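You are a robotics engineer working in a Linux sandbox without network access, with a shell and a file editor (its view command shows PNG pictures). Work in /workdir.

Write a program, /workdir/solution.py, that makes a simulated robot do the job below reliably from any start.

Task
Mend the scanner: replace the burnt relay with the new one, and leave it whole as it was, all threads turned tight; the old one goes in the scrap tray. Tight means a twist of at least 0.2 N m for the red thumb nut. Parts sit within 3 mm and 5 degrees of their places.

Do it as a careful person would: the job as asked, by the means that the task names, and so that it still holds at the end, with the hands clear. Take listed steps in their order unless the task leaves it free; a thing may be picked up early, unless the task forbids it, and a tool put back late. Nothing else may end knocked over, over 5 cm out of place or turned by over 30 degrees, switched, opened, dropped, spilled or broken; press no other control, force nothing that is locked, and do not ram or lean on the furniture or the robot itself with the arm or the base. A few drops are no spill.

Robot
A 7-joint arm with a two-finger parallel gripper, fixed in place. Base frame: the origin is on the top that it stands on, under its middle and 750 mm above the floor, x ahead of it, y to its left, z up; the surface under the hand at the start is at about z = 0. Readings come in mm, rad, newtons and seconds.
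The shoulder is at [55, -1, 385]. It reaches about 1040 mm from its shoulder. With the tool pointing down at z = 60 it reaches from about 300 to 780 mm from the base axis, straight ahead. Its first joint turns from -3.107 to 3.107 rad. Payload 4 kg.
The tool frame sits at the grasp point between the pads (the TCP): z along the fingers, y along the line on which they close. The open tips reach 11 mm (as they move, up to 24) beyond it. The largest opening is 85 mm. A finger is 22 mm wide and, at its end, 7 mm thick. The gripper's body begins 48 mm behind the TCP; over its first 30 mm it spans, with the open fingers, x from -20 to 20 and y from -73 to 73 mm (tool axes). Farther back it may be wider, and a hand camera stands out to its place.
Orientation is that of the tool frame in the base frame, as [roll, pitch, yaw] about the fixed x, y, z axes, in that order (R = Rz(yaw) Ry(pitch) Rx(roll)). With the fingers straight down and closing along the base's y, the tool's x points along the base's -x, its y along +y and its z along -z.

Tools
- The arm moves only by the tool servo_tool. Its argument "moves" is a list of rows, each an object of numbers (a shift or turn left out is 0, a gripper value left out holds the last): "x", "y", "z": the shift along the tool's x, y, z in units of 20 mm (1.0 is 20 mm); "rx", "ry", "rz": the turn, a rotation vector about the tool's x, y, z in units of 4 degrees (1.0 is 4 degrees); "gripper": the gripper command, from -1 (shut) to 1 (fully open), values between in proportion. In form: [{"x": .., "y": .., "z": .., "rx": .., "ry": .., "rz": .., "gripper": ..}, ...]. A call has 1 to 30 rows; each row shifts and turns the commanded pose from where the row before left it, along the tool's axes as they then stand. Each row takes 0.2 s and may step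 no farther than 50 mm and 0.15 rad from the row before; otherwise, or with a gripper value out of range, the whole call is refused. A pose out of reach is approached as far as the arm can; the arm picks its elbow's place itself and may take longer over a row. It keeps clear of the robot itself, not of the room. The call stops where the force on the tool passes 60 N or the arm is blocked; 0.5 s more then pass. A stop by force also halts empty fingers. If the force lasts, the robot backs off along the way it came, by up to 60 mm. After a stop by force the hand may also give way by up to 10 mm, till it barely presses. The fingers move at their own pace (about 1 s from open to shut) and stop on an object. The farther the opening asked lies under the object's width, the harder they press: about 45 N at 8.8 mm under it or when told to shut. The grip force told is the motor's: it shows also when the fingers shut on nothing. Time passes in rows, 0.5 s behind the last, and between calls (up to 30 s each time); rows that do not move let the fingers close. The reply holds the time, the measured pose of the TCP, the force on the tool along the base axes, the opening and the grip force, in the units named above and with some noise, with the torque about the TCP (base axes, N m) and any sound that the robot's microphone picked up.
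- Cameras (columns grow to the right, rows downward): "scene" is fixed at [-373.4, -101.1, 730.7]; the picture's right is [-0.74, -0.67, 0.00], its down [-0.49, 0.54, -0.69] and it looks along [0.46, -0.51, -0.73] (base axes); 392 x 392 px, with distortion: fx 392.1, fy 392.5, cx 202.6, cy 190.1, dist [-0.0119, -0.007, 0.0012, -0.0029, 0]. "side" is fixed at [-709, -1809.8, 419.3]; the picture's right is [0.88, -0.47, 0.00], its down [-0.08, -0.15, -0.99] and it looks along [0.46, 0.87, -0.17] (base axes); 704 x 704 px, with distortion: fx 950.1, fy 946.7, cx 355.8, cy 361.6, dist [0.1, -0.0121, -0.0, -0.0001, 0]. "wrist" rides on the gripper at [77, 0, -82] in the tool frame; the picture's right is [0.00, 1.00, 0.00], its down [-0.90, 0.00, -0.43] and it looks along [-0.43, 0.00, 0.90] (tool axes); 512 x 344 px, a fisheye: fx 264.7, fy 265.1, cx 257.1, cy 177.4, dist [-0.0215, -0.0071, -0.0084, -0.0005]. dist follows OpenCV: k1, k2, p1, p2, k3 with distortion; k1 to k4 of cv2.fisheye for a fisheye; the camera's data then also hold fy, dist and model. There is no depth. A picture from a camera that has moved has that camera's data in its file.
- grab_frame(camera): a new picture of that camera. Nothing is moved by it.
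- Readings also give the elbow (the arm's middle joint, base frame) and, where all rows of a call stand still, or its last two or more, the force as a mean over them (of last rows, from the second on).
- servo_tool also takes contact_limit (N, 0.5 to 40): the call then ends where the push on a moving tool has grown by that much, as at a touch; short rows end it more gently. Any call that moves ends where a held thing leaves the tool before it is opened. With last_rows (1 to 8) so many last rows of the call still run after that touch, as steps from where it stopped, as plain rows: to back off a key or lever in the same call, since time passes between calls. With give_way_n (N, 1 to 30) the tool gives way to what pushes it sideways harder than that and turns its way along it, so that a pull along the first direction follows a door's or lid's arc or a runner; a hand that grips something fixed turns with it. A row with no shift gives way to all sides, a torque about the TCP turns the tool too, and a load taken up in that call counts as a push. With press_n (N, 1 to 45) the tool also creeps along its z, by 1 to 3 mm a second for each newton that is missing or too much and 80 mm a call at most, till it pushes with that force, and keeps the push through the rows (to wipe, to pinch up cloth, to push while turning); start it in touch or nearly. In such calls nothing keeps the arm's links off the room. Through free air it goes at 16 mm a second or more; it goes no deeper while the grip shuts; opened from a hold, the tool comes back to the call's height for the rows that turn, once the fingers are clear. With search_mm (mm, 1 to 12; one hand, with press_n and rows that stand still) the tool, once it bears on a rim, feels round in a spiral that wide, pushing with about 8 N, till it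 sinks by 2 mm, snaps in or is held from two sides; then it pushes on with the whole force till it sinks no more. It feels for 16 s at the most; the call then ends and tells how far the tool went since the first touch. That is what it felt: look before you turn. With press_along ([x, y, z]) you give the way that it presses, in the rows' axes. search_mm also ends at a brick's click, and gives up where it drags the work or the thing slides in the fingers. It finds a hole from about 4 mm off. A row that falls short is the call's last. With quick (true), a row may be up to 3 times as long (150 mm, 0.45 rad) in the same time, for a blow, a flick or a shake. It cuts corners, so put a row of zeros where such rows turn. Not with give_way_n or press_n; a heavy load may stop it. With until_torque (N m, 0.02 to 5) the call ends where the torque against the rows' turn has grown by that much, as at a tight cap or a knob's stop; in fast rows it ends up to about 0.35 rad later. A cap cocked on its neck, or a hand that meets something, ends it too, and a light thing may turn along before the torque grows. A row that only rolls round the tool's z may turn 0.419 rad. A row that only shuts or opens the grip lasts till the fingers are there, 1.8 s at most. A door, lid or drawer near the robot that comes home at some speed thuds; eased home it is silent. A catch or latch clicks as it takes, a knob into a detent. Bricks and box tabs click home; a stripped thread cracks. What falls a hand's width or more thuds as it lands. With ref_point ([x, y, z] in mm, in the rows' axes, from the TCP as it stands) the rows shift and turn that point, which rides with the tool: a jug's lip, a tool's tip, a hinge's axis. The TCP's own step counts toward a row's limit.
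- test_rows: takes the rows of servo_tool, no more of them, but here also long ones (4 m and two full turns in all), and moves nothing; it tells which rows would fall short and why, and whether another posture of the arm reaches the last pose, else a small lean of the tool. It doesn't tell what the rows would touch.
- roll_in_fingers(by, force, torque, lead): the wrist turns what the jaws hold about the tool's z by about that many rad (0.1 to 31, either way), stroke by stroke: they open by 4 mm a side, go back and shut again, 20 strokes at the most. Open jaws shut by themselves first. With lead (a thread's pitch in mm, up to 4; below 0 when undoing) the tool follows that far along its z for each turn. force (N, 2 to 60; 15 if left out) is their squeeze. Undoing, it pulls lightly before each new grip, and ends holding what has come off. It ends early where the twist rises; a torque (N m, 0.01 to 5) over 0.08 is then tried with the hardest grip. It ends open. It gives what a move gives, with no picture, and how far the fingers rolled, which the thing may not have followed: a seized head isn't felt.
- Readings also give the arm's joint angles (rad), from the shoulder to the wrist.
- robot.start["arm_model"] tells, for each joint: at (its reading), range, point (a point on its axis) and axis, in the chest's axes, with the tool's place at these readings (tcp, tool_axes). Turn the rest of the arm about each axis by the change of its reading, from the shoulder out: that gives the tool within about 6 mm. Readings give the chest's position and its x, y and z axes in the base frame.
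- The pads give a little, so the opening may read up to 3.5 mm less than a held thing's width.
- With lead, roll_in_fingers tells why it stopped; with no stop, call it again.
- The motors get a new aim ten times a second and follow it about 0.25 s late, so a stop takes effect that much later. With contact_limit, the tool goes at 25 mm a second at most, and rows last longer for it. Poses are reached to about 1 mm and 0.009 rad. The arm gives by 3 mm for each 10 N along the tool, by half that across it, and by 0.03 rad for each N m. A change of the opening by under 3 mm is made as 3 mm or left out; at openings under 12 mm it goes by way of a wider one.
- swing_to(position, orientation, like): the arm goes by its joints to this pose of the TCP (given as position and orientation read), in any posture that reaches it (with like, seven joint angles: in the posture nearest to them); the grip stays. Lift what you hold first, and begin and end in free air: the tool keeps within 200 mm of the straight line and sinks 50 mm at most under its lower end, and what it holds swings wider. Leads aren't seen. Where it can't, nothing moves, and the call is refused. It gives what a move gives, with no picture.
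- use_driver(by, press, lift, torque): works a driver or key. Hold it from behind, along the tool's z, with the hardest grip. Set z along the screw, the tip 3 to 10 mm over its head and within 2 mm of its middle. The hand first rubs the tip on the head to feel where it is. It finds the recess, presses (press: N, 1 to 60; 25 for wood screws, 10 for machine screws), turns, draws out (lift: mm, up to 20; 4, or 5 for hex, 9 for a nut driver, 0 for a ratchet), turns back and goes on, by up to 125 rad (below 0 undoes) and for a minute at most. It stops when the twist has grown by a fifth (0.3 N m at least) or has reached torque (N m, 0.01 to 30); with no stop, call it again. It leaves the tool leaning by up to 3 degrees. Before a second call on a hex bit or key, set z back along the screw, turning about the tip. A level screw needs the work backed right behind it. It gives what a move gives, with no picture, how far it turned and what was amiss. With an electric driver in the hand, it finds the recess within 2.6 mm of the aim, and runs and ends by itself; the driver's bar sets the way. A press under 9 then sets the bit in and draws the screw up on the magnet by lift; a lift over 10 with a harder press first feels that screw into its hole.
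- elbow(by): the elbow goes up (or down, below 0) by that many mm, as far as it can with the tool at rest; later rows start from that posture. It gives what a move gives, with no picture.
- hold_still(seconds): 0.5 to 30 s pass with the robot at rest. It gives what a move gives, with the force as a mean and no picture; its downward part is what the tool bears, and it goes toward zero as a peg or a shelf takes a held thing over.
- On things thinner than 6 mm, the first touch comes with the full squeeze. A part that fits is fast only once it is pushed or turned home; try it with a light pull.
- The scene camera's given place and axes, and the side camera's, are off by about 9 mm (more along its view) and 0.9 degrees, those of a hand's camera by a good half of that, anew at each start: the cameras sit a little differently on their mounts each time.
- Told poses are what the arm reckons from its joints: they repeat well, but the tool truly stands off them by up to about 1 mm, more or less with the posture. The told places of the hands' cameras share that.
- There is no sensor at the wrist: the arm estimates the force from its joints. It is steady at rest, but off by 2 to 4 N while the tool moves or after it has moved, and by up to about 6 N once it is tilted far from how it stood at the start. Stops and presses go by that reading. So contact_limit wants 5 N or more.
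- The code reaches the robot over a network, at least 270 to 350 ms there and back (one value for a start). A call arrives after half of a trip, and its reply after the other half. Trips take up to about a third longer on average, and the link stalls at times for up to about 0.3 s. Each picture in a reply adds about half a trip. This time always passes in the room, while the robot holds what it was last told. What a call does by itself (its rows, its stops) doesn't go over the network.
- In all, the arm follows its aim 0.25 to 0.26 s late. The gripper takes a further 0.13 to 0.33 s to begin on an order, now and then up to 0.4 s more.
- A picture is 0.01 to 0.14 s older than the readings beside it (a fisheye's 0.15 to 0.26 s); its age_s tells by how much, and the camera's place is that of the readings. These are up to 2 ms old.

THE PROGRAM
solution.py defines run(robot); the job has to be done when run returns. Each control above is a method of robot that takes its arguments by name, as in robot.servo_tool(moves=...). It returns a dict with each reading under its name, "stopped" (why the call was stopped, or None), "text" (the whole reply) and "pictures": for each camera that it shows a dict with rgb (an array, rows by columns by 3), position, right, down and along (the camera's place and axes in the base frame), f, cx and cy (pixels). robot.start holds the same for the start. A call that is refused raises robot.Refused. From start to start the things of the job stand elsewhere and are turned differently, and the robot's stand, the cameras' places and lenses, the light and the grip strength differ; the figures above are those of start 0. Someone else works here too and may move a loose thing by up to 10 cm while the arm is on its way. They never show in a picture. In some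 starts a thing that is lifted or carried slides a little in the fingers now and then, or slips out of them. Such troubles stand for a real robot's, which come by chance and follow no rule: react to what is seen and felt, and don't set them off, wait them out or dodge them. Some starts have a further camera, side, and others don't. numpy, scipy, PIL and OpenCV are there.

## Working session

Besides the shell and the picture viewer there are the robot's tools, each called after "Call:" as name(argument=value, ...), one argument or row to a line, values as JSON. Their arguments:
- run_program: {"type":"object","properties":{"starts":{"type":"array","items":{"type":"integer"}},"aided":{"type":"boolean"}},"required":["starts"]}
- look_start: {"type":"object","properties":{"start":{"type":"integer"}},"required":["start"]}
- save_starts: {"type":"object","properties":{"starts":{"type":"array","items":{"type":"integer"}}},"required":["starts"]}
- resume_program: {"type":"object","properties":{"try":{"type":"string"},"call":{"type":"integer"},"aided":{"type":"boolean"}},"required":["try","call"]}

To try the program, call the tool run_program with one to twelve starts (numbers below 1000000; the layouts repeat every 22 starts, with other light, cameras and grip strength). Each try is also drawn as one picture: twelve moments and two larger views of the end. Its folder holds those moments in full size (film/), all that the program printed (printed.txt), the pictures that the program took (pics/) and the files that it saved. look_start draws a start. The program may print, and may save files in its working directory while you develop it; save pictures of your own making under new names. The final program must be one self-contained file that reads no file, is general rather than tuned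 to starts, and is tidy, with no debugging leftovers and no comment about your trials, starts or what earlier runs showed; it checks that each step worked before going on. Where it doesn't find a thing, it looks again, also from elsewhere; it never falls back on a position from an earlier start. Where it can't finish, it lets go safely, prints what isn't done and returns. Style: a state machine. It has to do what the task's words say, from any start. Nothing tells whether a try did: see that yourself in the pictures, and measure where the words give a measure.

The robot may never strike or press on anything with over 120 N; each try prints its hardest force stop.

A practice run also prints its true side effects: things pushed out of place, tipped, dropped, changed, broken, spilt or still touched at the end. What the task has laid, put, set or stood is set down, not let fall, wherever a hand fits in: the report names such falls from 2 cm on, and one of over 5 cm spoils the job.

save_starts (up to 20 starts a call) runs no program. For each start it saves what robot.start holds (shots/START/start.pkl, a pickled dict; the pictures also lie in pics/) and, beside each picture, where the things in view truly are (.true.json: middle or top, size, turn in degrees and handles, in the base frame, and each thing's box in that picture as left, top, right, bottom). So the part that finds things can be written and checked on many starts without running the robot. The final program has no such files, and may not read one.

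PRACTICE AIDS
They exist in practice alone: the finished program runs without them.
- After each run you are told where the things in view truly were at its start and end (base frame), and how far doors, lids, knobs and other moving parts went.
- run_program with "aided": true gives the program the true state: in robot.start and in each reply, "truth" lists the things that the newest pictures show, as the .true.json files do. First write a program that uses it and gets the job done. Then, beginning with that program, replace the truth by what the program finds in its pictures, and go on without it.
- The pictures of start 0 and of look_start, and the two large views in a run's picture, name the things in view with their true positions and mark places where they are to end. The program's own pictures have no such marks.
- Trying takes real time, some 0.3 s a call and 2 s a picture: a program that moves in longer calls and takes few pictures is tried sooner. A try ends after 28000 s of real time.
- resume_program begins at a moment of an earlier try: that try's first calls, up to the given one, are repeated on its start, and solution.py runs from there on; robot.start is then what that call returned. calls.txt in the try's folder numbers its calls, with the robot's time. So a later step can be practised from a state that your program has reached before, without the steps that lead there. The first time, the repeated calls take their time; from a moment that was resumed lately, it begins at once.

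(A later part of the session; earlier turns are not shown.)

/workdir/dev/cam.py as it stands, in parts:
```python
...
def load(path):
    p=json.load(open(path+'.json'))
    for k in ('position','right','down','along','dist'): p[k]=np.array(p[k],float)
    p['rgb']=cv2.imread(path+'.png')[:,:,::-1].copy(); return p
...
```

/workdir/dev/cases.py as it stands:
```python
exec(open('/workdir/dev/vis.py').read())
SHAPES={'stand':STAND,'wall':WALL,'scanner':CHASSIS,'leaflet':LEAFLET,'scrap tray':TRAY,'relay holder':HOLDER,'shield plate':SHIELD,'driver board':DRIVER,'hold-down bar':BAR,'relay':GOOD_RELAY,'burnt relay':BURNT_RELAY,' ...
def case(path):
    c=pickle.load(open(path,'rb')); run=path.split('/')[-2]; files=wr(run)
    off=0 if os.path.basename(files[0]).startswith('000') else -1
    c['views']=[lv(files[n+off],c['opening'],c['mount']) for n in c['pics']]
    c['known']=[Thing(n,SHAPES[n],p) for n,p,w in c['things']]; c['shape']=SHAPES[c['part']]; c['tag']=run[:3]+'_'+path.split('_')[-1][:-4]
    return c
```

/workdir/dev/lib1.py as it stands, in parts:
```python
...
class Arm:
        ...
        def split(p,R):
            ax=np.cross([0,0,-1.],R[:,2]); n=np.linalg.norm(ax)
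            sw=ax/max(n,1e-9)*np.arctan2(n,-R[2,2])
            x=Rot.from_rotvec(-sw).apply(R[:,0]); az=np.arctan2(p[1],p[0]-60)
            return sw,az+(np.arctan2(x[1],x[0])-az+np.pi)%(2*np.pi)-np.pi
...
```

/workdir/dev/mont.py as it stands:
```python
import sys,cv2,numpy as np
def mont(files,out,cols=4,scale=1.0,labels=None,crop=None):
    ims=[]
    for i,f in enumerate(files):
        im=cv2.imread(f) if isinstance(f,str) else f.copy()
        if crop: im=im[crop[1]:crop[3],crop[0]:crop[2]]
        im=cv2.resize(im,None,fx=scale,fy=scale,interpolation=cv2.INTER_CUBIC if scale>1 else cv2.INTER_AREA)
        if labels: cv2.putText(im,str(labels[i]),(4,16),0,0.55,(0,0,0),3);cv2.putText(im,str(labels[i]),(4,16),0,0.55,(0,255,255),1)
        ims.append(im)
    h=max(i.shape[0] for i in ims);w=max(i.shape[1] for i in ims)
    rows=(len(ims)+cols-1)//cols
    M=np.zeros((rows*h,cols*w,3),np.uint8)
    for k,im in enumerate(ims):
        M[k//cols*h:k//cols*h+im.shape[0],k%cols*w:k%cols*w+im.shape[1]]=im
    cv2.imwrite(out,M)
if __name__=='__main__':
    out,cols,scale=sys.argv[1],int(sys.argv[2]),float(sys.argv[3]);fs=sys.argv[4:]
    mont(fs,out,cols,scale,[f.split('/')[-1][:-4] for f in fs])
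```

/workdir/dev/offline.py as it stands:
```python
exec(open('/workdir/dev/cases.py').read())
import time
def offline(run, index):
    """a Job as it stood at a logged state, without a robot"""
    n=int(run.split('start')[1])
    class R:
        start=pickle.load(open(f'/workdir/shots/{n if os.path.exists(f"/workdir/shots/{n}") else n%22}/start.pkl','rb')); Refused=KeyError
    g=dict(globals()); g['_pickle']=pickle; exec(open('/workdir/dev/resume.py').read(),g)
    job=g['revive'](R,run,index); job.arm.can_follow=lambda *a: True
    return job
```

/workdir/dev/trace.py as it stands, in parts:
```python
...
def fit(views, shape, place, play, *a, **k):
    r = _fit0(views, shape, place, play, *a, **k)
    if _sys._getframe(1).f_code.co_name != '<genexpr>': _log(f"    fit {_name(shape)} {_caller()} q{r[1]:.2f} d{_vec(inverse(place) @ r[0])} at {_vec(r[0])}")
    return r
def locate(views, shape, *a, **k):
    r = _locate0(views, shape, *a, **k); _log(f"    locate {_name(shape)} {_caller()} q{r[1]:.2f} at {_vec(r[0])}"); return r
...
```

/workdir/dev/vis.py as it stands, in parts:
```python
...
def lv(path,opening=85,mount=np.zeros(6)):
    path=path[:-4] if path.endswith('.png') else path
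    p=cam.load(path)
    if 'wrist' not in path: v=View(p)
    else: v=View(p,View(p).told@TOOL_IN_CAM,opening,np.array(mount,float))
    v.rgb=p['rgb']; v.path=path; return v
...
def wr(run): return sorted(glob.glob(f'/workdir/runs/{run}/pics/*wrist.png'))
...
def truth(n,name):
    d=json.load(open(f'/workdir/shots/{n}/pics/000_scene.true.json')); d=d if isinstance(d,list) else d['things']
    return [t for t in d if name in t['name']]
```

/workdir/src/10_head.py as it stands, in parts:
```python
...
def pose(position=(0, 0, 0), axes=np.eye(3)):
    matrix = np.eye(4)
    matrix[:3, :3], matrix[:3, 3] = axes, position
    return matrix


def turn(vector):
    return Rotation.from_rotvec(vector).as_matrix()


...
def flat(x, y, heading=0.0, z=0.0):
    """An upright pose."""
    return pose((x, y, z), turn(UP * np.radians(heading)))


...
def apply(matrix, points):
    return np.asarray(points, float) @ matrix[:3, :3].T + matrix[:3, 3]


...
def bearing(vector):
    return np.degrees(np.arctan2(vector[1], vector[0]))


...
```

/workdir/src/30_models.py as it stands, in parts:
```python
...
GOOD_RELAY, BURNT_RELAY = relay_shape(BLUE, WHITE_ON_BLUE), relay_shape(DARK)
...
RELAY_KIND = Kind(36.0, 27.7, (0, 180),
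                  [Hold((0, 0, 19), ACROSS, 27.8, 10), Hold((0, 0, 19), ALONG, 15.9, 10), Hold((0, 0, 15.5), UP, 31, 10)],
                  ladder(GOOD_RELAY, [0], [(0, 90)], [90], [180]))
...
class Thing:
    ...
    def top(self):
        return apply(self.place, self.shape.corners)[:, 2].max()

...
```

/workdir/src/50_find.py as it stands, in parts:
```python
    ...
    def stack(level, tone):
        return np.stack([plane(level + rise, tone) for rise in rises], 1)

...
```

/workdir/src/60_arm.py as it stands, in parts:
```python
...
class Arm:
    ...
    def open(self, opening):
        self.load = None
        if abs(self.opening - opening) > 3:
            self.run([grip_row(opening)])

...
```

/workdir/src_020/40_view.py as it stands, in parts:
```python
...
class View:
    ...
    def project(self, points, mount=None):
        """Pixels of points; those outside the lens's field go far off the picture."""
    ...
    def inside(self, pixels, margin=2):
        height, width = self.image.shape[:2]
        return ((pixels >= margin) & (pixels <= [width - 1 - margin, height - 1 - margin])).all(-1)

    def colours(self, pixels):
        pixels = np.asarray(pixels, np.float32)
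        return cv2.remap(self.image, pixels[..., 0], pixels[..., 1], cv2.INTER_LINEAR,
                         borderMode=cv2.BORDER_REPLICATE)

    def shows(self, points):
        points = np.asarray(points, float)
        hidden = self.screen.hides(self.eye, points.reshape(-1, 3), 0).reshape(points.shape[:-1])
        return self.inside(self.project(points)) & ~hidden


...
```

Call:
run_program(
  starts=[45,50,51,61,52,54,55,57],
)

```text
start 45: the program ran to its end; ended at 1415 s after 538 calls; force stops 0; side effects: none; picture: runs/029_start45/film.png
truly, at the start (base frame, mm): relay scanner middle [70.0, 316.0, 54.0], turned 29.0 degrees; orange hold-down bar middle [70.0, 316.0, 63.0], turned 29.0 degrees; driver board middle [70.0, 316.0, 81.0], turned 29.0 degrees; shield plate middle [70.0, 316.0, 101.0], turned 29.0 degrees; blue relay middle [22.0, 290.0, 39.0], turned 29.0 degrees; blue relay middle [54.0, 307.0, 39.0], turned 29.0 degrees; new relay middle [228.0, 758.0, 8.0], turned -151.0 degrees; blue relay middle [117.0, 342.0, 39.0], turned 29.0 degrees; red thumb nut middle [-8.0, 274.0, 103.0], turned 29.0 degrees; red thumb nut middle [147.0, 358.0, 103.0], turned 29.0 degrees; burnt relay middle [85.0, 325.0, 39.0], turned 29.0 degrees; scrap tray top [2.0, 546.0, 4.0], turned -75.0 degrees; relay holder middle [150.0, 564.0, 8.0], turned 72.0 degrees; scrap tray middle [2.0, 546.0, 15.0], turned -75.0 degrees; scanner leaflet middle [-181.0, 563.0, 133.0], turned 90.0 degrees
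truly, at the end (base frame, mm): relay scanner middle [70.0, 317.0, 54.0], turned 29.0 degrees; orange hold-down bar middle [71.0, 317.0, 63.0], turned 29.0 degrees; driver board middle [70.0, 317.0, 81.0], turned 29.0 degrees; shield plate middle [70.0, 317.0, 101.0], turned 29.0 degrees; blue relay middle [23.0, 291.0, 39.0], turned 29.0 degrees; blue relay middle [54.0, 308.0, 39.0], turned 29.0 degrees; new relay middle [86.0, 326.0, 39.0], turned 29.0 degrees; blue relay middle [117.0, 342.0, 39.0], turned 29.0 degrees; red thumb nut middle [-7.0, 275.0, 103.0], turned -168.0 degrees; red thumb nut middle [147.0, 359.0, 103.0], turned 20.0 degrees; burnt relay middle [2.0, 547.0, 20.0], turned 96.0 degrees; scrap tray top [2.0, 546.0, 4.0], turned -75.0 degrees; scrap tray middle [2.0, 546.0, 15.0], turned -75.0 degrees; relay holder middle [150.0, 564.0, 8.0], turned 72.0 degrees; scanner leaflet middle [-181.0, 563.0, 133.0], turned 90.0 degrees
Done: the new relay is in, the scanner is closed and the burnt relay is in the scrap tray.

start 50: the program ran to its end; ended at 1334 s after 517 calls; force stops 0; side effects: none; picture: runs/029_start50/film.png
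truly, at the start (base frame, mm): relay scanner middle [386.0, 195.0, 54.0], turned 100.0 degrees; orange hold-down bar middle [386.0, 195.0, 63.0], turned 100.0 degrees; driver board middle [386.0, 195.0, 81.0], turned 100.0 degrees; shield plate middle [386.0, 195.0, 101.0], turned 100.0 degrees; blue relay middle [395.0, 141.0, 39.0], turned 100.0 degrees; blue relay middle [389.0, 177.0, 39.0], turned 100.0 degrees; new relay middle [677.0, 298.0, 8.0], turned -108.0 degrees; blue relay middle [377.0, 248.0, 39.0], turned 100.0 degrees; red thumb nut middle [401.0, 108.0, 103.0], turned 100.0 degrees; red thumb nut middle [371.0, 281.0, 103.0], turned 100.0 degrees; burnt relay middle [383.0, 212.0, 39.0], turned 100.0 degrees; scrap tray top [495.0, 390.0, 4.0], turned 129.0 degrees; scanner leaflet middle [234.0, 409.0, 133.0], turned 46.0 degrees; scrap tray middle [495.0, 390.0, 15.0], turned 129.0 degrees
truly, at the end (base frame, mm): relay scanner middle [386.0, 195.0, 54.0], turned 100.0 degrees; orange hold-down bar middle [386.0, 195.0, 63.0], turned 100.0 degrees; driver board middle [387.0, 194.0, 81.0], turned 100.0 degrees; shield plate middle [385.0, 195.0, 101.0], turned 100.0 degrees; blue relay middle [395.0, 141.0, 39.0], turned 100.0 degrees; blue relay middle [389.0, 177.0, 39.0], turned 100.0 degrees; new relay middle [383.0, 212.0, 39.0], turned 100.0 degrees; blue relay middle [377.0, 248.0, 39.0], turned 100.0 degrees; red thumb nut middle [401.0, 108.0, 103.0], turned 48.0 degrees; red thumb nut middle [371.0, 281.0, 103.0], turned 87.0 degrees; burnt relay middle [495.0, 391.0, 20.0], turned 42.0 degrees; scrap tray top [495.0, 390.0, 4.0], turned 129.0 degrees; scanner leaflet middle [234.0, 409.0, 133.0], turned 46.0 degrees; scrap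 tray middle [495.0, 390.0, 15.0], turned 129.0 degrees; relay holder middle [623.0, 482.0, 8.0], turned 9.0 degrees
Done: the new relay is in, the scanner is closed and the burnt relay is in the scrap tray.

start 51: the program ran to its end; ended at 1278 s after 529 calls; force stops 0; side effects: none; picture: runs/029_start51/film.png
truly, at the start (base frame, mm): relay scanner middle [355.0, 116.0, 54.0], turned -14.0 degrees; orange hold-down bar middle [355.0, 116.0, 63.0], turned -14.0 degrees; driver board middle [355.0, 116.0, 81.0], turned -14.0 degrees; shield plate middle [355.0, 116.0, 101.0], turned -14.0 degrees; blue relay middle [302.0, 129.0, 39.0], turned -14.0 degrees; blue relay middle [337.0, 120.0, 39.0], turned -14.0 degrees; new relay middle [619.0, 343.0, 8.0], turned -106.0 degrees; blue relay middle [407.0, 102.0, 39.0], turned -14.0 degrees; red thumb nut middle [270.0, 137.0, 103.0], turned -14.0 degrees; red thumb nut middle [440.0, 94.0, 103.0], turned -14.0 degrees; burnt relay middle [372.0, 111.0, 39.0], turned -14.0 degrees; scrap tray top [433.0, 322.0, 4.0], turned 47.0 degrees
truly, at the end (base frame, mm): relay scanner middle [355.0, 116.0, 54.0], turned -14.0 degrees; orange hold-down bar middle [356.0, 116.0, 63.0], turned -14.0 degrees; driver board middle [356.0, 116.0, 81.0], turned -14.0 degrees; shield plate middle [356.0, 116.0, 101.0], turned -14.0 degrees; blue relay middle [303.0, 129.0, 39.0], turned -14.0 degrees; blue relay middle [338.0, 120.0, 39.0], turned -14.0 degrees; new relay middle [372.0, 112.0, 39.0], turned -14.0 degrees; blue relay middle [407.0, 102.0, 39.0], turned -14.0 degrees; red thumb nut middle [270.0, 137.0, 103.0], turned 16.0 degrees; red thumb nut middle [440.0, 94.0, 103.0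], turned -9.0 degrees; burnt relay middle [435.0, 322.0, 20.0], turned 41.0 degrees; scrap tray top [433.0, 322.0, 4.0], turned 47.0 degrees; scrap tray middle [433.0, 322.0, 15.0], turned 47.0 degrees; scanner leaflet middle [254.0, 430.0, 133.0], turned 46.0 degrees; relay holder middle [566.0, 408.0, 8.0], turned 26.0 degrees
Done: the new relay is in, the scanner is closed and the burnt relay is in the scrap tray.

start 61: the program ran to its end; ended at 1194 s after 487 calls; force stops 0; side effects: none; picture: runs/029_start61/film.png
truly, at the start (base frame, mm): relay scanner middle [31.0, -379.0, 54.0], turned -104.0 degrees; orange hold-down bar middle [31.0, -379.0, 63.0], turned -104.0 degrees; driver board middle [31.0, -379.0, 81.0], turned -104.0 degrees; shield plate middle [31.0, -379.0, 101.0], turned -104.0 degrees; blue relay middle [44.0, -326.0, 39.0], turned -104.0 degrees; blue relay middle [35.0, -361.0, 39.0], turned -104.0 degrees; new relay middle [156.0, -440.0, 8.0], turned -124.0 degrees; blue relay middle [18.0, -431.0, 39.0], turned -104.0 degrees; red thumb nut middle [52.0, -293.0, 103.0], turned -104.0 degrees; red thumb nut middle [10.0, -464.0, 103.0], turned -104.0 degrees; burnt relay middle [27.0, -396.0, 39.0], turned -104.0 degrees; scrap tray top [100.0, -663.0, 4.0], turned 11.0 degrees; scanner leaflet middle [324.0, -488.0, 133.0], turned -90.0 degrees
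truly, at the end (base frame, mm): relay scanner middle [31.0, -379.0, 54.0], turned -104.0 degrees; orange hold-down bar middle [31.0, -378.0, 63.0], turned -104.0 degrees; driver board middle [31.0, -379.0, 81.0], turned -104.0 degrees; shield plate middle [31.0, -379.0, 101.0], turned -103.0 degrees; new relay middle [27.0, -396.0, 39.0], turned -103.0 degrees; blue relay middle [18.0, -431.0, 39.0], turned -104.0 degrees; red thumb nut middle [52.0, -293.0, 103.0], turned -168.0 degrees; red thumb nut middle [10.0, -464.0, 103.0], turned -126.0 degrees; burnt relay middle [100.0, -663.0, 20.0], turned -86.0 degrees; scrap tray top [100.0, -663.0, 4.0], turned 11.0 degrees; relay holder middle [-60.0, -589.0, 8.0], turned -105.0 degrees; scanner leaflet middle [324.0, -488.0, 133.0], turned -90.0 degrees; scrap tray middle [100.0, -663.0, 15.0], turned 11.0 degrees
Done: the new relay is in, the scanner is closed and the burnt relay is in the scrap tray.

start 52: the program ran to its end; ended at 1241 s after 495 calls; force stops 0; side effects: none; picture: runs/029_start52/film.png
truly, at the start (base frame, mm): relay scanner middle [401.0, -143.0, 54.0], turned -22.0 degrees; orange hold-down bar middle [401.0, -143.0, 63.0], turned -22.0 degrees; driver board middle [401.0, -143.0, 81.0], turned -22.0 degrees; shield plate middle [401.0, -143.0, 101.0], turned -22.0 degrees; blue relay middle [351.0, -123.0, 39.0], turned -22.0 degrees; blue relay middle [384.0, -137.0, 39.0], turned -22.0 degrees; new relay middle [484.0, -3.0, 8.0], turned -2.0 degrees; blue relay middle [451.0, -164.0, 39.0], turned -22.0 degrees; red thumb nut middle [319.0, -110.0, 103.0], turned -22.0 degrees; red thumb nut middle [482.0, -177.0, 103.0], turned -22.0 degrees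; burnt relay middle [417.0, -150.0, 39.0], turned -22.0 degrees; scrap tray top [633.0, -29.0, 4.0], turned -2.0 degrees; scrap tray middle [633.0, -29.0, 15.0], turned -2.0 degrees; scanner leaflet middle [370.0, 163.0, 133.0], turned -1.0 degrees; relay holder middle [711.0, -155.0, 8.0], turned 6.0 degrees
truly, at the end (base frame, mm): relay scanner middle [401.0, -143.0, 54.0], turned -22.0 degrees; orange hold-down bar middle [401.0, -144.0, 63.0], turned -22.0 degrees; driver board middle [401.0, -144.0, 81.0], turned -22.0 degrees; shield plate middle [401.0, -144.0, 101.0], turned -22.0 degrees; blue relay middle [351.0, -123.0, 39.0], turned -22.0 degrees; blue relay middle [384.0, -136.0, 39.0], turned -22.0 degrees; new relay middle [417.0, -150.0, 39.0], turned -22.0 degrees; blue relay middle [451.0, -164.0, 39.0], turned -22.0 degrees; red thumb nut middle [319.0, -110.0, 103.0], turned -78.0 degrees; red thumb nut middle [482.0, -176.0, 103.0], turned 8.0 degrees; burnt relay middle [634.0, -29.0, 20.0], turned -3.0 degrees; scrap tray top [633.0, -29.0, 4.0], turned -2.0 degrees; scanner leaflet middle [370.0, 163.0, 133.0], turned -1.0 degrees; scrap tray middle [633.0, -29.0, 15.0], turned -2.0 degrees; relay holder middle [711.0, -155.0, 8.0], turned 6.0 degrees
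Done: the new relay is in, the scanner is closed and the burnt relay is in the scrap tray.

start 54: the program ran to its end; ended at 1194 s after 491 calls; force stops 0; side effects: none; picture: runs/029_start54/film.png
truly, at the start (base frame, mm): relay scanner middle [340.0, 82.0, 54.0], turned 69.0 degrees; orange hold-down bar middle [340.0, 82.0, 63.0], turned 69.0 degrees; driver board middle [340.0, 82.0, 81.0], turned 69.0 degrees; shield plate middle [340.0, 82.0, 101.0], turned 69.0 degrees; blue relay middle [321.0, 32.0, 39.0], turned 69.0 degrees; blue relay middle [334.0, 65.0, 39.0], turned 69.0 degrees; new relay middle [516.0, 278.0, 8.0], turned -58.0 degrees; blue relay middle [359.0, 133.0, 39.0], turned 69.0 degrees; red thumb nut middle [309.0, 0.0, 103.0], turned 69.0 degrees; red thumb nut middle [371.0, 165.0, 103.0], turned 69.0 degrees; burnt relay middle [346.0, 99.0, 39.0], turned 69.0 degrees; scrap tray top [556.0, 438.0, 4.0], turned 27.0 degrees; scanner leaflet middle [237.0, 395.0, 133.0], turned 50.0 degrees; scrap tray middle [556.0, 438.0, 15.0], turned 27.0 degrees
truly, at the end (base frame, mm): relay scanner middle [340.0, 82.0, 54.0], turned 69.0 degrees; orange hold-down bar middle [340.0, 82.0, 63.0], turned 70.0 degrees; driver board middle [340.0, 82.0, 81.0], turned 70.0 degrees; shield plate middle [340.0, 82.0, 101.0], turned 69.0 degrees; blue relay middle [321.0, 31.0, 39.0], turned 69.0 degrees; blue relay middle [334.0, 65.0, 39.0], turned 69.0 degrees; new relay middle [346.0, 99.0, 39.0], turned 69.0 degrees; blue relay middle [359.0, 133.0, 39.0], turned 69.0 degrees; red thumb nut middle [309.0, 0.0, 103.0], turned 97.0 degrees; red thumb nut middle [371.0, 164.0, 103.0], turned 92.0 degrees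; burnt relay middle [556.0, 438.0, 20.0], turned 41.0 degrees; scrap tray top [556.0, 438.0, 4.0], turned 27.0 degrees; scanner leaflet middle [237.0, 395.0, 133.0], turned 50.0 degrees; relay holder middle [629.0, 260.0, 8.0], turned 9.0 degrees
Done: the new relay is in, the scanner is closed and the burnt relay is in the scrap tray.

start 55: the program ran to its end; ended at 1239 s after 501 calls; force stops 0; side effects: none; picture: runs/029_start55/film.png
truly, at the start (base frame, mm): relay scanner middle [489.0, 167.0, 54.0], turned 61.0 degrees; orange hold-down bar middle [489.0, 167.0, 63.0], turned 61.0 degrees; driver board middle [489.0, 167.0, 81.0], turned 61.0 degrees; shield plate middle [489.0, 167.0, 101.0], turned 61.0 degrees; blue relay middle [463.0, 120.0, 39.0], turned 61.0 degrees; blue relay middle [480.0, 151.0, 39.0], turned 61.0 degrees; new relay middle [565.0, 467.0, 8.0], turned -19.0 degrees; blue relay middle [515.0, 214.0, 39.0], turned 61.0 degrees; red thumb nut middle [446.0, 90.0, 103.0], turned 61.0 degrees; red thumb nut middle [531.0, 244.0, 103.0], turned 61.0 degrees; burnt relay middle [497.0, 183.0, 39.0], turned 61.0 degrees; scrap tray top [449.0, 365.0, 4.0], turned -145.0 degrees
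truly, at the end (base frame, mm): relay scanner middle [489.0, 167.0, 54.0], turned 61.0 degrees; orange hold-down bar middle [489.0, 167.0, 63.0], turned 61.0 degrees; driver board middle [489.0, 167.0, 81.0], turned 61.0 degrees; shield plate middle [490.0, 168.0, 101.0], turned 61.0 degrees; blue relay middle [463.0, 120.0, 39.0], turned 61.0 degrees; blue relay middle [480.0, 151.0, 39.0], turned 61.0 degrees; new relay middle [497.0, 183.0, 39.0], turned 61.0 degrees; blue relay middle [515.0, 214.0, 39.0], turned 61.0 degrees; red thumb nut middle [446.0, 90.0, 103.0], turned 8.0 degrees; red thumb nut middle [531.0, 244.0, 103.0], turned 14.0 degrees; burnt relay middle [448.0, 366.0, 20.0], turned 43.0 degrees; scrap tray top [449.0, 366.0, 4.0], turned -145.0 degrees; scrap tray middle [449.0, 366.0, 15.0], turned -145.0 degrees; relay holder middle [684.0, 319.0, 8.0], turned 56.0 degrees; scanner leaflet middle [253.0, 415.0, 133.0], turned 44.0 degrees
Done: the new relay is in, the scanner is closed and the burnt relay is in the scrap tray.

start 57: the program ran to its end; ended at 1264 s after 507 calls; force stops 0; side effects: none; picture: runs/029_start57/film.png
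truly, at the start (base frame, mm): relay scanner middle [450.0, -137.0, 54.0], turned -29.0 degrees; orange hold-down bar middle [450.0, -137.0, 63.0], turned -29.0 degrees; driver board middle [450.0, -137.0, 81.0], turned -29.0 degrees; shield plate middle [450.0, -137.0, 101.0], turned -29.0 degrees; blue relay middle [403.0, -110.0, 39.0], turned -29.0 degrees; blue relay middle [435.0, -128.0, 39.0], turned -29.0 degrees; new relay middle [624.0, -107.0, 8.0], turned 80.0 degrees; blue relay middle [497.0, -163.0, 39.0], turned -29.0 degrees; red thumb nut middle [374.0, -93.0, 103.0], turned -29.0 degrees; red thumb nut middle [527.0, -180.0, 103.0], turned -29.0 degrees; burnt relay middle [466.0, -145.0, 39.0], turned -29.0 degrees; scrap tray top [737.0, -85.0, 4.0], turned 15.0 degrees; scanner leaflet middle [480.0, 113.0, 133.0], turned 1.0 degrees
truly, at the end (base frame, mm): relay scanner middle [450.0, -137.0, 54.0], turned -29.0 degrees; orange hold-down bar middle [450.0, -137.0, 63.0], turned -29.0 degrees; driver board middle [450.0, -138.0, 81.0], turned -29.0 degrees; shield plate middle [450.0, -137.0, 101.0], turned -29.0 degrees; blue relay middle [403.0, -111.0, 39.0], turned -29.0 degrees; blue relay middle [434.0, -128.0, 39.0], turned -29.0 degrees; new relay middle [466.0, -145.0, 39.0], turned -29.0 degrees; blue relay middle [497.0, -163.0, 39.0], turned -29.0 degrees; red thumb nut middle [373.0, -94.0, 103.0], turned -46.0 degrees; red thumb nut middle [527.0, -180.0, 103.0], turned -48.0 degrees; burnt relay middle [738.0, -85.0, 20.0], turned -7.0 degrees; scrap tray top [737.0, -85.0, 4.0], turned 15.0 degrees; scanner leaflet middle [480.0, 113.0, 133.0], turned 1.0 degrees; relay holder middle [672.0, -223.0, 8.0], turned 31.0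 degrees; scrap tray middle [737.0, -85.0, 15.0], turned 15.0 degrees
Done: the new relay is in, the scanner is closed and the burnt relay is in the scrap tray.
```

View /workdir/runs/029_start45/film.png

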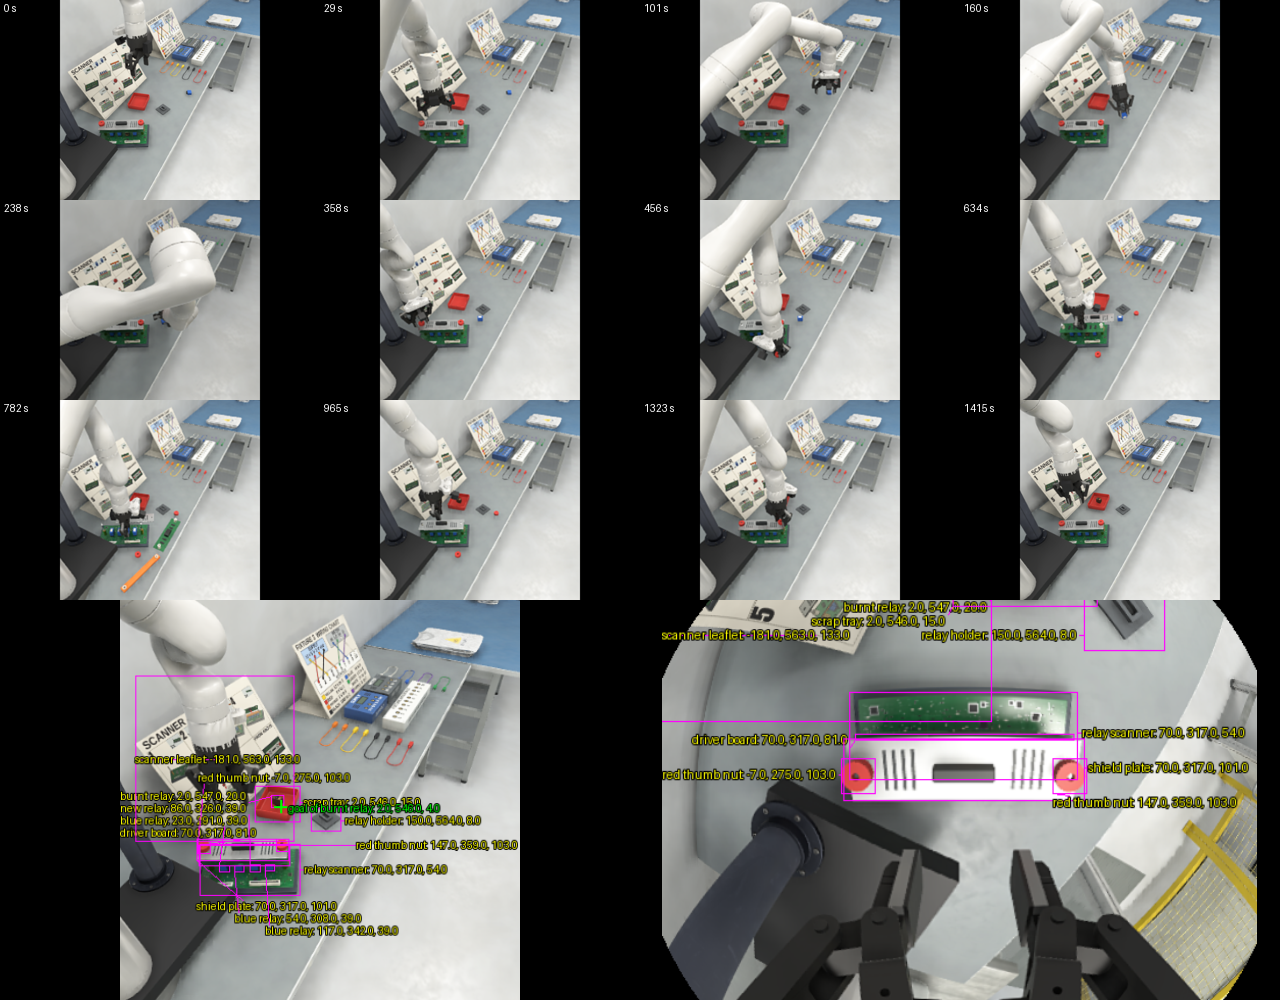

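```bash
cd /workdir && cp -r src src_029 && cat > /tmp/o.py <<'EOF'
exec(open('/workdir/dev/offline.py').read())
best=None
for run in ('029_start45','029_start52','029_start57','029_start50'):
    job=offline(run,0); L=job.leaflet.place@pose((0,0,5.6),turn([np.radians(60),0,0]))
    u,v=np.meshgrid(np.arange(-210,210,0.5),np.arange(306,0,-0.5)); P=apply(L,np.stack([u,v,0*u],-1))
    for p in wr(run)[1:60]:
        w=lv(p,40,job.arm.mount); c=w.project(P[::30,::30]); ins=w.inside(c).mean()
        area=cv2.contourArea(cv2.convexHull(c[w.inside(c)].astype(np.float32))) if ins>0.1 else 0
        if best is None or ins*area>best[0]: best=(ins*area,p,w,P)
print(best[:2]); w,P=best[2:]
im=w.colours(w.project(P)); cv2.imwrite('/tmp/leaf.png',np.clip(im[:,:,::-1],0,255).astype(np.uint8))
EOF
python /tmp/o.py
```

```text
(np.float64(38376.02640618169), '/workdir/runs/029_start57/pics/007_wrist.png')
```

View /tmp/leaf.png

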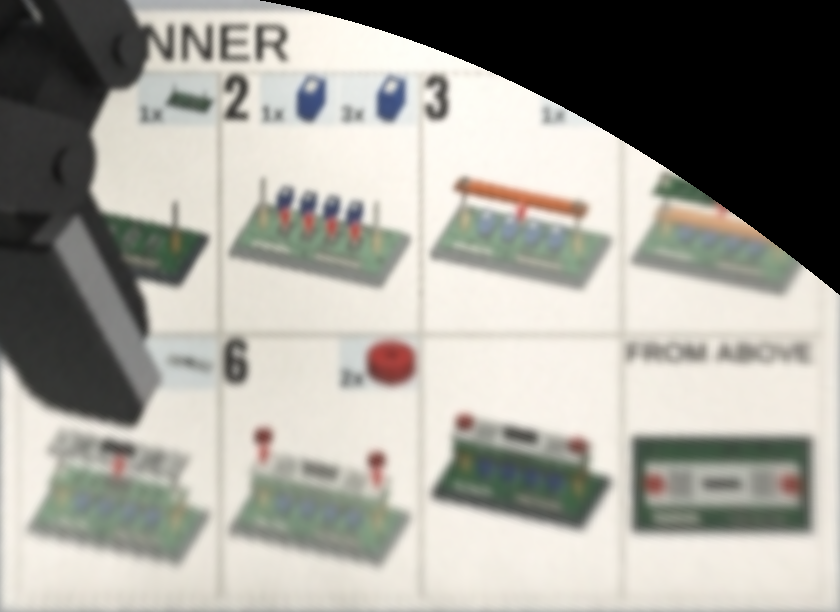

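```bash
cd /workdir && cat > /tmp/o.py <<'EOF'
exec(open('/workdir/dev/vis.py').read())
runs=[os.path.basename(r) for r in sorted(glob.glob('/workdir/runs/02[789]_*'))]
acc={}
def add(key,w,P,normal):
    c=P.reshape(-1,3).mean(0); s=(w.eye-c)/np.linalg.norm(w.eye-c)
    if s@normal<0.55 or not w.shows(P[::8,::8]).all(): return
    im=w.colours(w.project(P)); wt=((s@normal)/np.linalg.norm(w.eye-c))**2
    a=acc.setdefault(key,[0,0,0]); a[0]=a[0]+im/im.mean()*wt; a[1]+=wt; a[2]+=1
for run in runs:
    n=int(run.split('start')[1]); st=pickle.load(open(f'/workdir/runs/{run}/states.pkl','rb'))
    t=truth(n%22,'new relay')[0]; pics=wr(run); mount=st[0][2]
    if len(st)<3: continue
    # first four close views of the lying relay
    views=[lv(p,85,mount) for p in pics[st[1][0]-6+1:st[1][0]-2+1]]
    for v in views: v.image=np.asarray(v.rgb,np.float32)
    place,q=locate(views,GOOD_RELAY,[r[0] for r in RELAY_KIND.ladder],np.array(t['centre'],float),40)
    if q<0.7 or np.linalg.norm(apply(place,GOOD_RELAY.middle)[:2]-t['centre'][:2])>8: print(run,'skip',q); continue
    place,q=fit(views,GOOD_RELAY,place,[2,2,2,2,2,2])
    print(run,t['yaw'],'bearing y',round(bearing(place[:,1])),'bearing z',round(bearing(place[:,2])),'x up',round(place[2,0],2))
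    if place[2,0]<0: place=place@flat(0,0,180)
    g=lambda a,b: np.meshgrid(np.arange(*a,0.1),np.arange(*b,0.1))
    for w in views:
        y,z=g((-18,18),(-4,35)); add('side',w,apply(place,np.stack([0*y+8,y,z[::-1]],-1)),place[:3,0])
        y,x=g((-18,18),(-11,11)); add('top',w,apply(place,np.stack([x,y,0*y+31],-1)),place[:3,2]) 
        add('foot',w,apply(place,np.stack([x,y,0*y],-1)),-place[:3,2])
    if len(acc.setdefault('raw',[]))<8:
        for w in views: 
            c=w.project(apply(place,GOOD_RELAY.middle)[None])[0].astype(int); acc['raw'].append(cv2.resize(np.pad(w.rgb,((50,50),(50,50),(0,0)))[c[1]+5:c[1]+95,c[0]+5:c[0]+95,::-1],None,fx=3.4,fy=3.4,interpolation=cv2.INTER_CUBIC))
raw=acc.pop('raw'); top=np.vstack([np.hstack(raw[:4]),np.hstack(raw[4:8])])
ims=[np.clip(a[0]/a[1]*110,0,255).astype(np.uint8)[:,:,::-1] for k,a in acc.items()]; print({k:a[2] for k,a in acc.items()})
row=np.hstack([np.pad(i,((0,390-len(i)),(0,0),(0,0))) for i in ims]); row=np.pad(row,((0,0),(0,top.shape[1]-row.shape[1]),(0,0)))
cv2.imwrite('/tmp/rel.png',np.vstack([top,row]))
EOF
python /tmp/o.py
```

```text
027_start10 -58.0 bearing y -148 bearing z 122 x up -1.0
027_start12 65.0 bearing y -24 bearing z -114 x up -1.0
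027_start15 skip 0.5095831864658004
027_start17 -124.0 bearing y 146 bearing z 56 x up -1.0
027_start21 skip 0.2904354565835156
027_start9 skip 0.3023687210096948
028_start15 56.0 bearing y -34 bearing z -124 x up -1.0
028_start44 50.0 bearing y -41 bearing z -131 x up -1.0
028_start45 -151.0 bearing y 118 bearing z 51 x up -0.04
028_start47 skip 0.30836619097271833
028_start48 -50.0 bearing y -140 bearing z 130 x up -1.0
028_start49 skip 0.6830732033271207
028_start50 skip 0.6577380109254394
028_start51 -106.0 bearing y 164 bearing z 74 x up -1.0
029_start45 -151.0 bearing y 119 bearing z 29 x up -1.0
029_start50 skip 0.6769974265545317
029_start51 -106.0 bearing y 164 bearing z 74 x up -1.0
029_start52 -2.0 bearing y -92 bearing z 178 x up -1.0
029_start54 skip 0.698977657882288
029_start55 -19.0 bearing y -109 bearing z 161 x up -1.0
029_start57 skip 0.6667493764993876
029_start61 -124.0 bearing y 146 bearing z 56 x up -1.0
{'side': 48, 'top': 2, 'foot': 3}
```

View /tmp/rel.png

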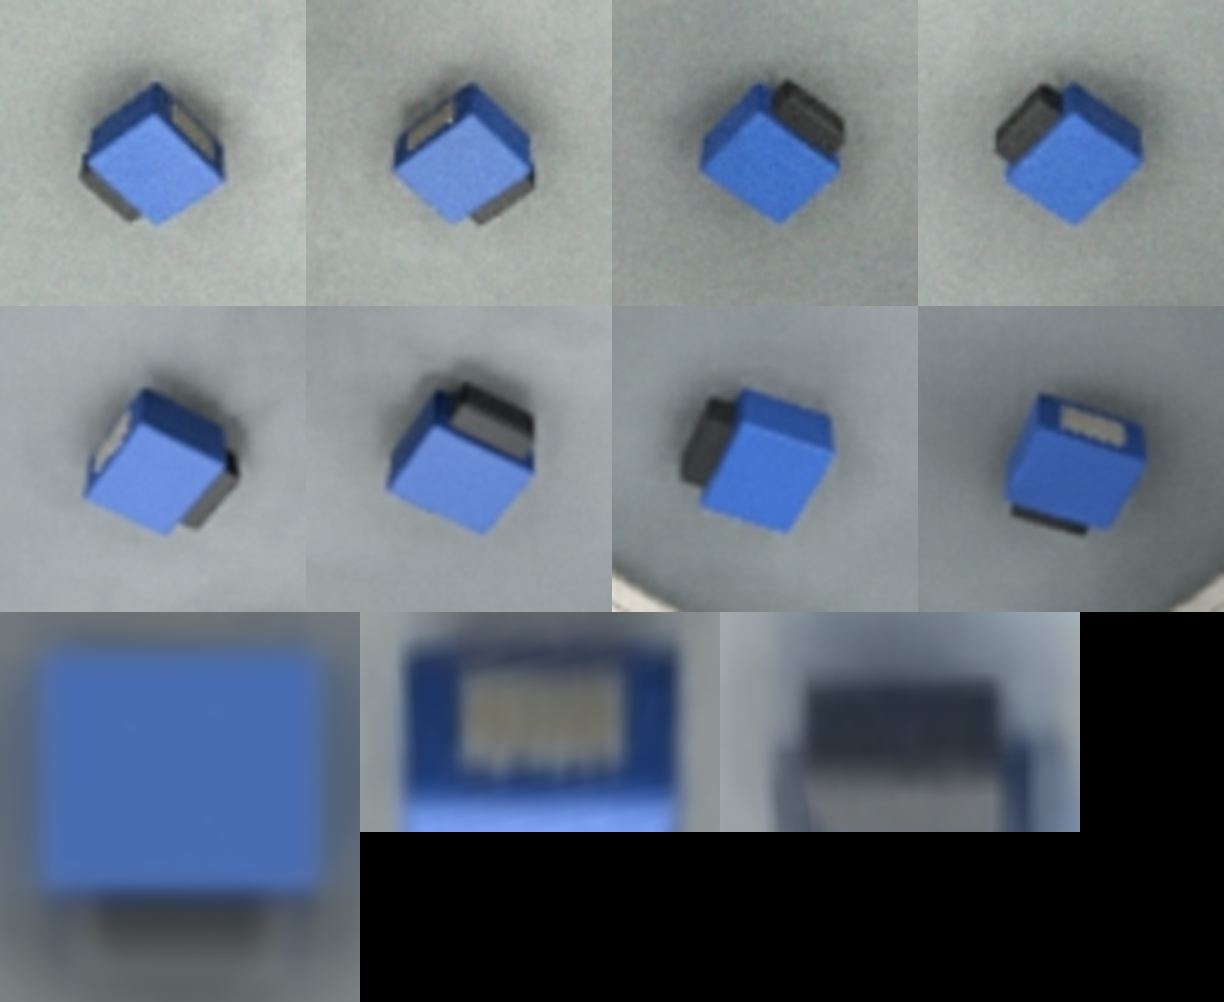

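Call:
run_program(
  starts=[102,103,104,106,107,108,109,123,124,122,121,119],
)

```text
start 102: the program ran to its end; ended at 2091 s after 680 calls; force stops 0; side effects: none; picture: runs/030_start102/film.png
truly, at the start (base frame, mm): relay scanner middle [330.0, 304.0, 54.0], turned 46.0 degrees; orange hold-down bar middle [330.0, 304.0, 63.0], turned 46.0 degrees; driver board middle [330.0, 304.0, 81.0], turned 46.0 degrees; shield plate middle [330.0, 304.0, 101.0], turned 46.0 degrees; blue relay middle [293.0, 264.0, 39.0], turned 46.0 degrees; blue relay middle [318.0, 290.0, 39.0], turned 46.0 degrees; new relay middle [511.0, 381.0, 8.0], turned 0.0 degrees; blue relay middle [367.0, 343.0, 39.0], turned 46.0 degrees; red thumb nut middle [269.0, 240.0, 103.0], turned 46.0 degrees; red thumb nut middle [391.0, 367.0, 103.0], turned 46.0 degrees; burnt relay middle [342.0, 317.0, 39.0], turned 46.0 degrees; scrap tray top [452.0, 517.0, 4.0], turned -46.0 degrees; scanner leaflet middle [120.0, 425.0, 133.0], turned 43.0 degrees; scrap tray middle [452.0, 517.0, 15.0], turned -46.0 degrees; relay holder middle [598.0, 342.0, 8.0], turned 52.0 degrees
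truly, at the end (base frame, mm): relay scanner middle [330.0, 303.0, 54.0], turned 47.0 degrees; orange hold-down bar middle [329.0, 304.0, 63.0], turned 47.0 degrees; driver board middle [330.0, 304.0, 81.0], turned 47.0 degrees; shield plate middle [330.0, 304.0, 101.0], turned 46.0 degrees; blue relay middle [293.0, 264.0, 39.0], turned 47.0 degrees; blue relay middle [317.0, 290.0, 39.0], turned 47.0 degrees; new relay middle [342.0, 317.0, 39.0], turned 47.0 degrees; blue relay middle [367.0, 343.0, 39.0], turned 47.0 degrees; red thumb nut middle [270.0, 239.0, 103.0], turned 19.0 degrees; red thumb nut middle [390.0, 367.0, 103.0], turned 30.0 degrees; burnt relay middle [453.0, 518.0, 20.0], turned 53.0 degrees; scrap tray top [452.0, 517.0, 4.0], turned -46.0 degrees; scanner leaflet middle [120.0, 425.0, 133.0], turned 43.0 degrees; scrap tray middle [452.0, 517.0, 15.0], turned -46.0 degrees; relay holder middle [598.0, 342.0, 8.0], turned 52.0 degrees
park: the hold-down bar slipped out of the fingers
mount: the new relay slipped out of the fingers
check_seat: the new relay is not seen on its seat
Done: the new relay is in, the scanner is closed and the burnt relay is in the scrap tray.

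start 103: the simulator could not run this start; take another

start 104: the simulator could not run this start; take another

start 106: the simulator could not run this start; take another

start 107: the program ran to its end; ended at 1384 s after 501 calls; force stops 0; side effects: none; picture: runs/030_start107/film.png
truly, at the start (base frame, mm): relay scanner middle [411.0, -110.0, 54.0], turned -8.0 degrees; orange hold-down bar middle [411.0, -110.0, 63.0], turned -8.0 degrees; driver board middle [411.0, -110.0, 81.0], turned -8.0 degrees; shield plate middle [411.0, -110.0, 101.0], turned -8.0 degrees; blue relay middle [357.0, -103.0, 39.0], turned -8.0 degrees; blue relay middle [393.0, -108.0, 39.0], turned -8.0 degrees; new relay middle [571.0, -275.0, 8.0], turned 45.0 degrees; blue relay middle [464.0, -118.0, 39.0], turned -8.0 degrees; red thumb nut middle [324.0, -98.0, 103.0], turned -8.0 degrees; red thumb nut middle [498.0, -123.0, 103.0], turned -8.0 degrees; burnt relay middle [429.0, -113.0, 39.0], turned -8.0 degrees; scrap tray top [648.0, -87.0, 4.0], turned -3.0 degrees
truly, at the end (base frame, mm): relay scanner middle [411.0, -111.0, 54.0], turned -8.0 degrees; orange hold-down bar middle [411.0, -110.0, 63.0], turned -8.0 degrees; driver board middle [410.0, -110.0, 81.0], turned -8.0 degrees; shield plate middle [411.0, -111.0, 101.0], turned -8.0 degrees; blue relay middle [357.0, -103.0, 39.0], turned -8.0 degrees; blue relay middle [393.0, -108.0, 39.0], turned -8.0 degrees; new relay middle [429.0, -113.0, 39.0], turned -7.0 degrees; blue relay middle [464.0, -118.0, 39.0], turned -8.0 degrees; red thumb nut middle [324.0, -98.0, 103.0], turned -34.0 degrees; red thumb nut middle [498.0, -123.0, 103.0], turned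 -34.0 degrees; burnt relay middle [649.0, -88.0, 20.0], turned -8.0 degrees; scrap tray top [648.0, -87.0, 4.0], turned -3.0 degrees; scanner leaflet middle [526.0, 109.0, 133.0], turned -2.0 degrees; scrap tray middle [648.0, -87.0, 15.0], turned -3.0 degrees; relay holder middle [764.0, -178.0, 8.0], turned 11.0 degrees
fetch: the shield plate is no longer where it was
Done: the new relay is in, the scanner is closed and the burnt relay is in the scrap tray.

start 108: the program ran to its end; ended at 1416 s after 522 calls; force stops 0; side effects: none; picture: runs/030_start108/film.png
truly, at the start (base frame, mm): relay scanner middle [432.0, -18.0, 54.0], turned 30.0 degrees; orange hold-down bar middle [432.0, -18.0, 63.0], turned 30.0 degrees; driver board middle [432.0, -18.0, 81.0], turned 30.0 degrees; shield plate middle [432.0, -18.0, 101.0], turned 30.0 degrees; blue relay middle [385.0, -44.0, 39.0], turned 30.0 degrees; blue relay middle [416.0, -27.0, 39.0], turned 30.0 degrees; new relay middle [797.0, 21.0, 8.0], turned -153.0 degrees; blue relay middle [479.0, 9.0, 39.0], turned 30.0 degrees; red thumb nut middle [355.0, -61.0, 103.0], turned 30.0 degrees; red thumb nut middle [508.0, 26.0, 103.0], turned 30.0 degrees; burnt relay middle [447.0, -9.0, 39.0], turned 30.0 degrees; scrap tray top [704.0, 14.0, 4.0], turned 179.0 degrees; scanner leaflet middle [428.0, 225.0, 133.0], turned 1.0 degrees; relay holder middle [671.0, -100.0, 8.0], turned -3.0 degrees; scrap tray middle [704.0, 14.0, 15.0], turned 179.0 degrees
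truly, at the end (base frame, mm): relay scanner middle [432.0, -18.0, 54.0], turned 29.0 degrees; orange hold-down bar middle [431.0, -18.0, 63.0], turned 30.0 degrees; driver board middle [432.0, -17.0, 81.0], turned 30.0 degrees; shield plate middle [432.0, -18.0, 101.0], turned 29.0 degrees; blue relay middle [385.0, -44.0, 39.0], turned 29.0 degrees; blue relay middle [416.0, -26.0, 39.0], turned 29.0 degrees; new relay middle [447.0, -9.0, 39.0], turned 29.0 degrees; blue relay middle [479.0, 9.0, 39.0], turned 29.0 degrees; red thumb nut middle [355.0, -61.0, 103.0], turned 14.0 degrees; red thumb nut middle [508.0, 26.0, 103.0], turned 58.0 degrees; burnt relay middle [704.0, 14.0, 20.0], turned 1.0 degrees; scrap tray top [704.0, 14.0, 4.0], turned 179.0 degrees; scanner leaflet middle [428.0, 225.0, 133.0], turned 1.0 degrees; relay holder middle [671.0, -100.0, 8.0], turned -3.0 degrees; scrap tray middle [704.0, 14.0, 15.0], turned 179.0 degrees
Done: the new relay is in, the scanner is closed and the burnt relay is in the scrap tray.

start 109: the simulator could not run this start; take another

start 123: the simulator could not run this start; take another

start 124: the program ran to its end; ended at 1447 s after 519 calls; force stops 0; side effects: none; picture: runs/030_start124/film.png
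truly, at the start (base frame, mm): relay scanner middle [330.0, 304.0, 54.0], turned 46.0 degrees; orange hold-down bar middle [330.0, 304.0, 63.0], turned 46.0 degrees; driver board middle [330.0, 304.0, 81.0], turned 46.0 degrees; shield plate middle [330.0, 304.0, 101.0], turned 46.0 degrees; blue relay middle [293.0, 264.0, 39.0], turned 46.0 degrees; blue relay middle [318.0, 290.0, 39.0], turned 46.0 degrees; new relay middle [511.0, 381.0, 8.0], turned 0.0 degrees; blue relay middle [367.0, 343.0, 39.0], turned 46.0 degrees; red thumb nut middle [269.0, 240.0, 103.0], turned 46.0 degrees; red thumb nut middle [391.0, 367.0, 103.0], turned 46.0 degrees; burnt relay middle [342.0, 317.0, 39.0], turned 46.0 degrees; scrap tray top [452.0, 517.0, 4.0], turned -46.0 degrees; scanner leaflet middle [120.0, 425.0, 133.0], turned 43.0 degrees; scrap tray middle [452.0, 517.0, 15.0], turned -46.0 degrees
truly, at the end (base frame, mm): relay scanner middle [330.0, 303.0, 54.0], turned 47.0 degrees; orange hold-down bar middle [331.0, 303.0, 63.0], turned 47.0 degrees; driver board middle [330.0, 304.0, 81.0], turned 47.0 degrees; shield plate middle [330.0, 304.0, 101.0], turned 47.0 degrees; blue relay middle [293.0, 264.0, 39.0], turned 47.0 degrees; blue relay middle [318.0, 290.0, 39.0], turned 47.0 degrees; new relay middle [343.0, 316.0, 39.0], turned 47.0 degrees; blue relay middle [367.0, 343.0, 39.0], turned 47.0 degrees; red thumb nut middle [270.0, 239.0, 103.0], turned -22.0 degrees; red thumb nut middle [391.0, 367.0, 103.0], turned -100.0 degrees; burnt relay middle [452.0, 517.0, 20.0], turned 52.0 degrees; scrap tray top [452.0, 517.0, 4.0], turned -46.0 degrees; scanner leaflet middle [120.0, 425.0, 133.0], turned 43.0 degrees; scrap tray middle [452.0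, 517.0, 15.0], turned -46.0 degrees; relay holder middle [598.0, 342.0, 8.0], turned 52.0 degrees
Done: the new relay is in, the scanner is closed and the burnt relay is in the scrap tray.

start 122: the program did not end by itself; ended at 69 s after 24 calls; force stops 0; side effects: none; picture: runs/030_start122/film.png
truly, at the start (base frame, mm): relay scanner middle [417.0, 147.0, 54.0], turned 72.0 degrees; orange hold-down bar middle [417.0, 147.0, 63.0], turned 72.0 degrees; driver board middle [417.0, 147.0, 81.0], turned 72.0 degrees; shield plate middle [417.0, 147.0, 101.0], turned 72.0 degrees; blue relay middle [400.0, 96.0, 39.0], turned 72.0 degrees; blue relay middle [412.0, 130.0, 39.0], turned 72.0 degrees; new relay middle [402.0, 364.0, 8.0], turned 65.0 degrees; blue relay middle [434.0, 199.0, 39.0], turned 72.0 degrees; red thumb nut middle [390.0, 64.0, 103.0], turned 72.0 degrees; red thumb nut middle [445.0, 231.0, 103.0], turned 72.0 degrees; burnt relay middle [423.0, 164.0, 39.0], turned 72.0 degrees; scrap tray top [546.0, 421.0, 4.0], turned 155.0 degrees; scrap tray middle [546.0, 421.0, 15.0], turned 155.0 degrees; scanner leaflet middle [265.0, 448.0, 133.0], turned 45.0 degrees; relay holder middle [671.0, 281.0, 8.0], turned 57.0 degrees
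truly, at the end (base frame, mm): relay scanner middle [417.0, 147.0, 54.0], turned 72.0 degrees; orange hold-down bar middle [417.0, 147.0, 63.0], turned 72.0 degrees; driver board middle [417.0, 147.0, 81.0], turned 72.0 degrees; shield plate middle [417.0, 147.0, 101.0], turned 72.0 degrees; blue relay middle [400.0, 96.0, 39.0], turned 72.0 degrees; blue relay middle [412.0, 130.0, 39.0], turned 72.0 degrees; new relay middle [402.0, 364.0, 8.0], turned 65.0 degrees; blue relay middle [434.0, 199.0, 39.0], turned 72.0 degrees; red thumb nut middle [390.0, 64.0, 103.0], turned 72.0 degrees; red thumb nut middle [445.0, 231.0, 103.0], turned 72.0 degrees; burnt relay middle [423.0, 164.0, 39.0], turned 72.0 degrees; scrap tray top [546.0, 421.0, 4.0], turned 155.0 degrees; scanner leaflet middle [265.0, 448.0, 133.0], turned 45.0 degrees; scrap tray middle [546.0, 421.0, 15.0], turned 155.0 degrees; relay holder middle [671.0, 281.0, 8.0], turned 57.0 degrees; yellow patch lead middle [737.0, 585.0, 3.0]

start 121: the simulator could not run this start; take another

start 119: the simulator could not run this start; take another
```

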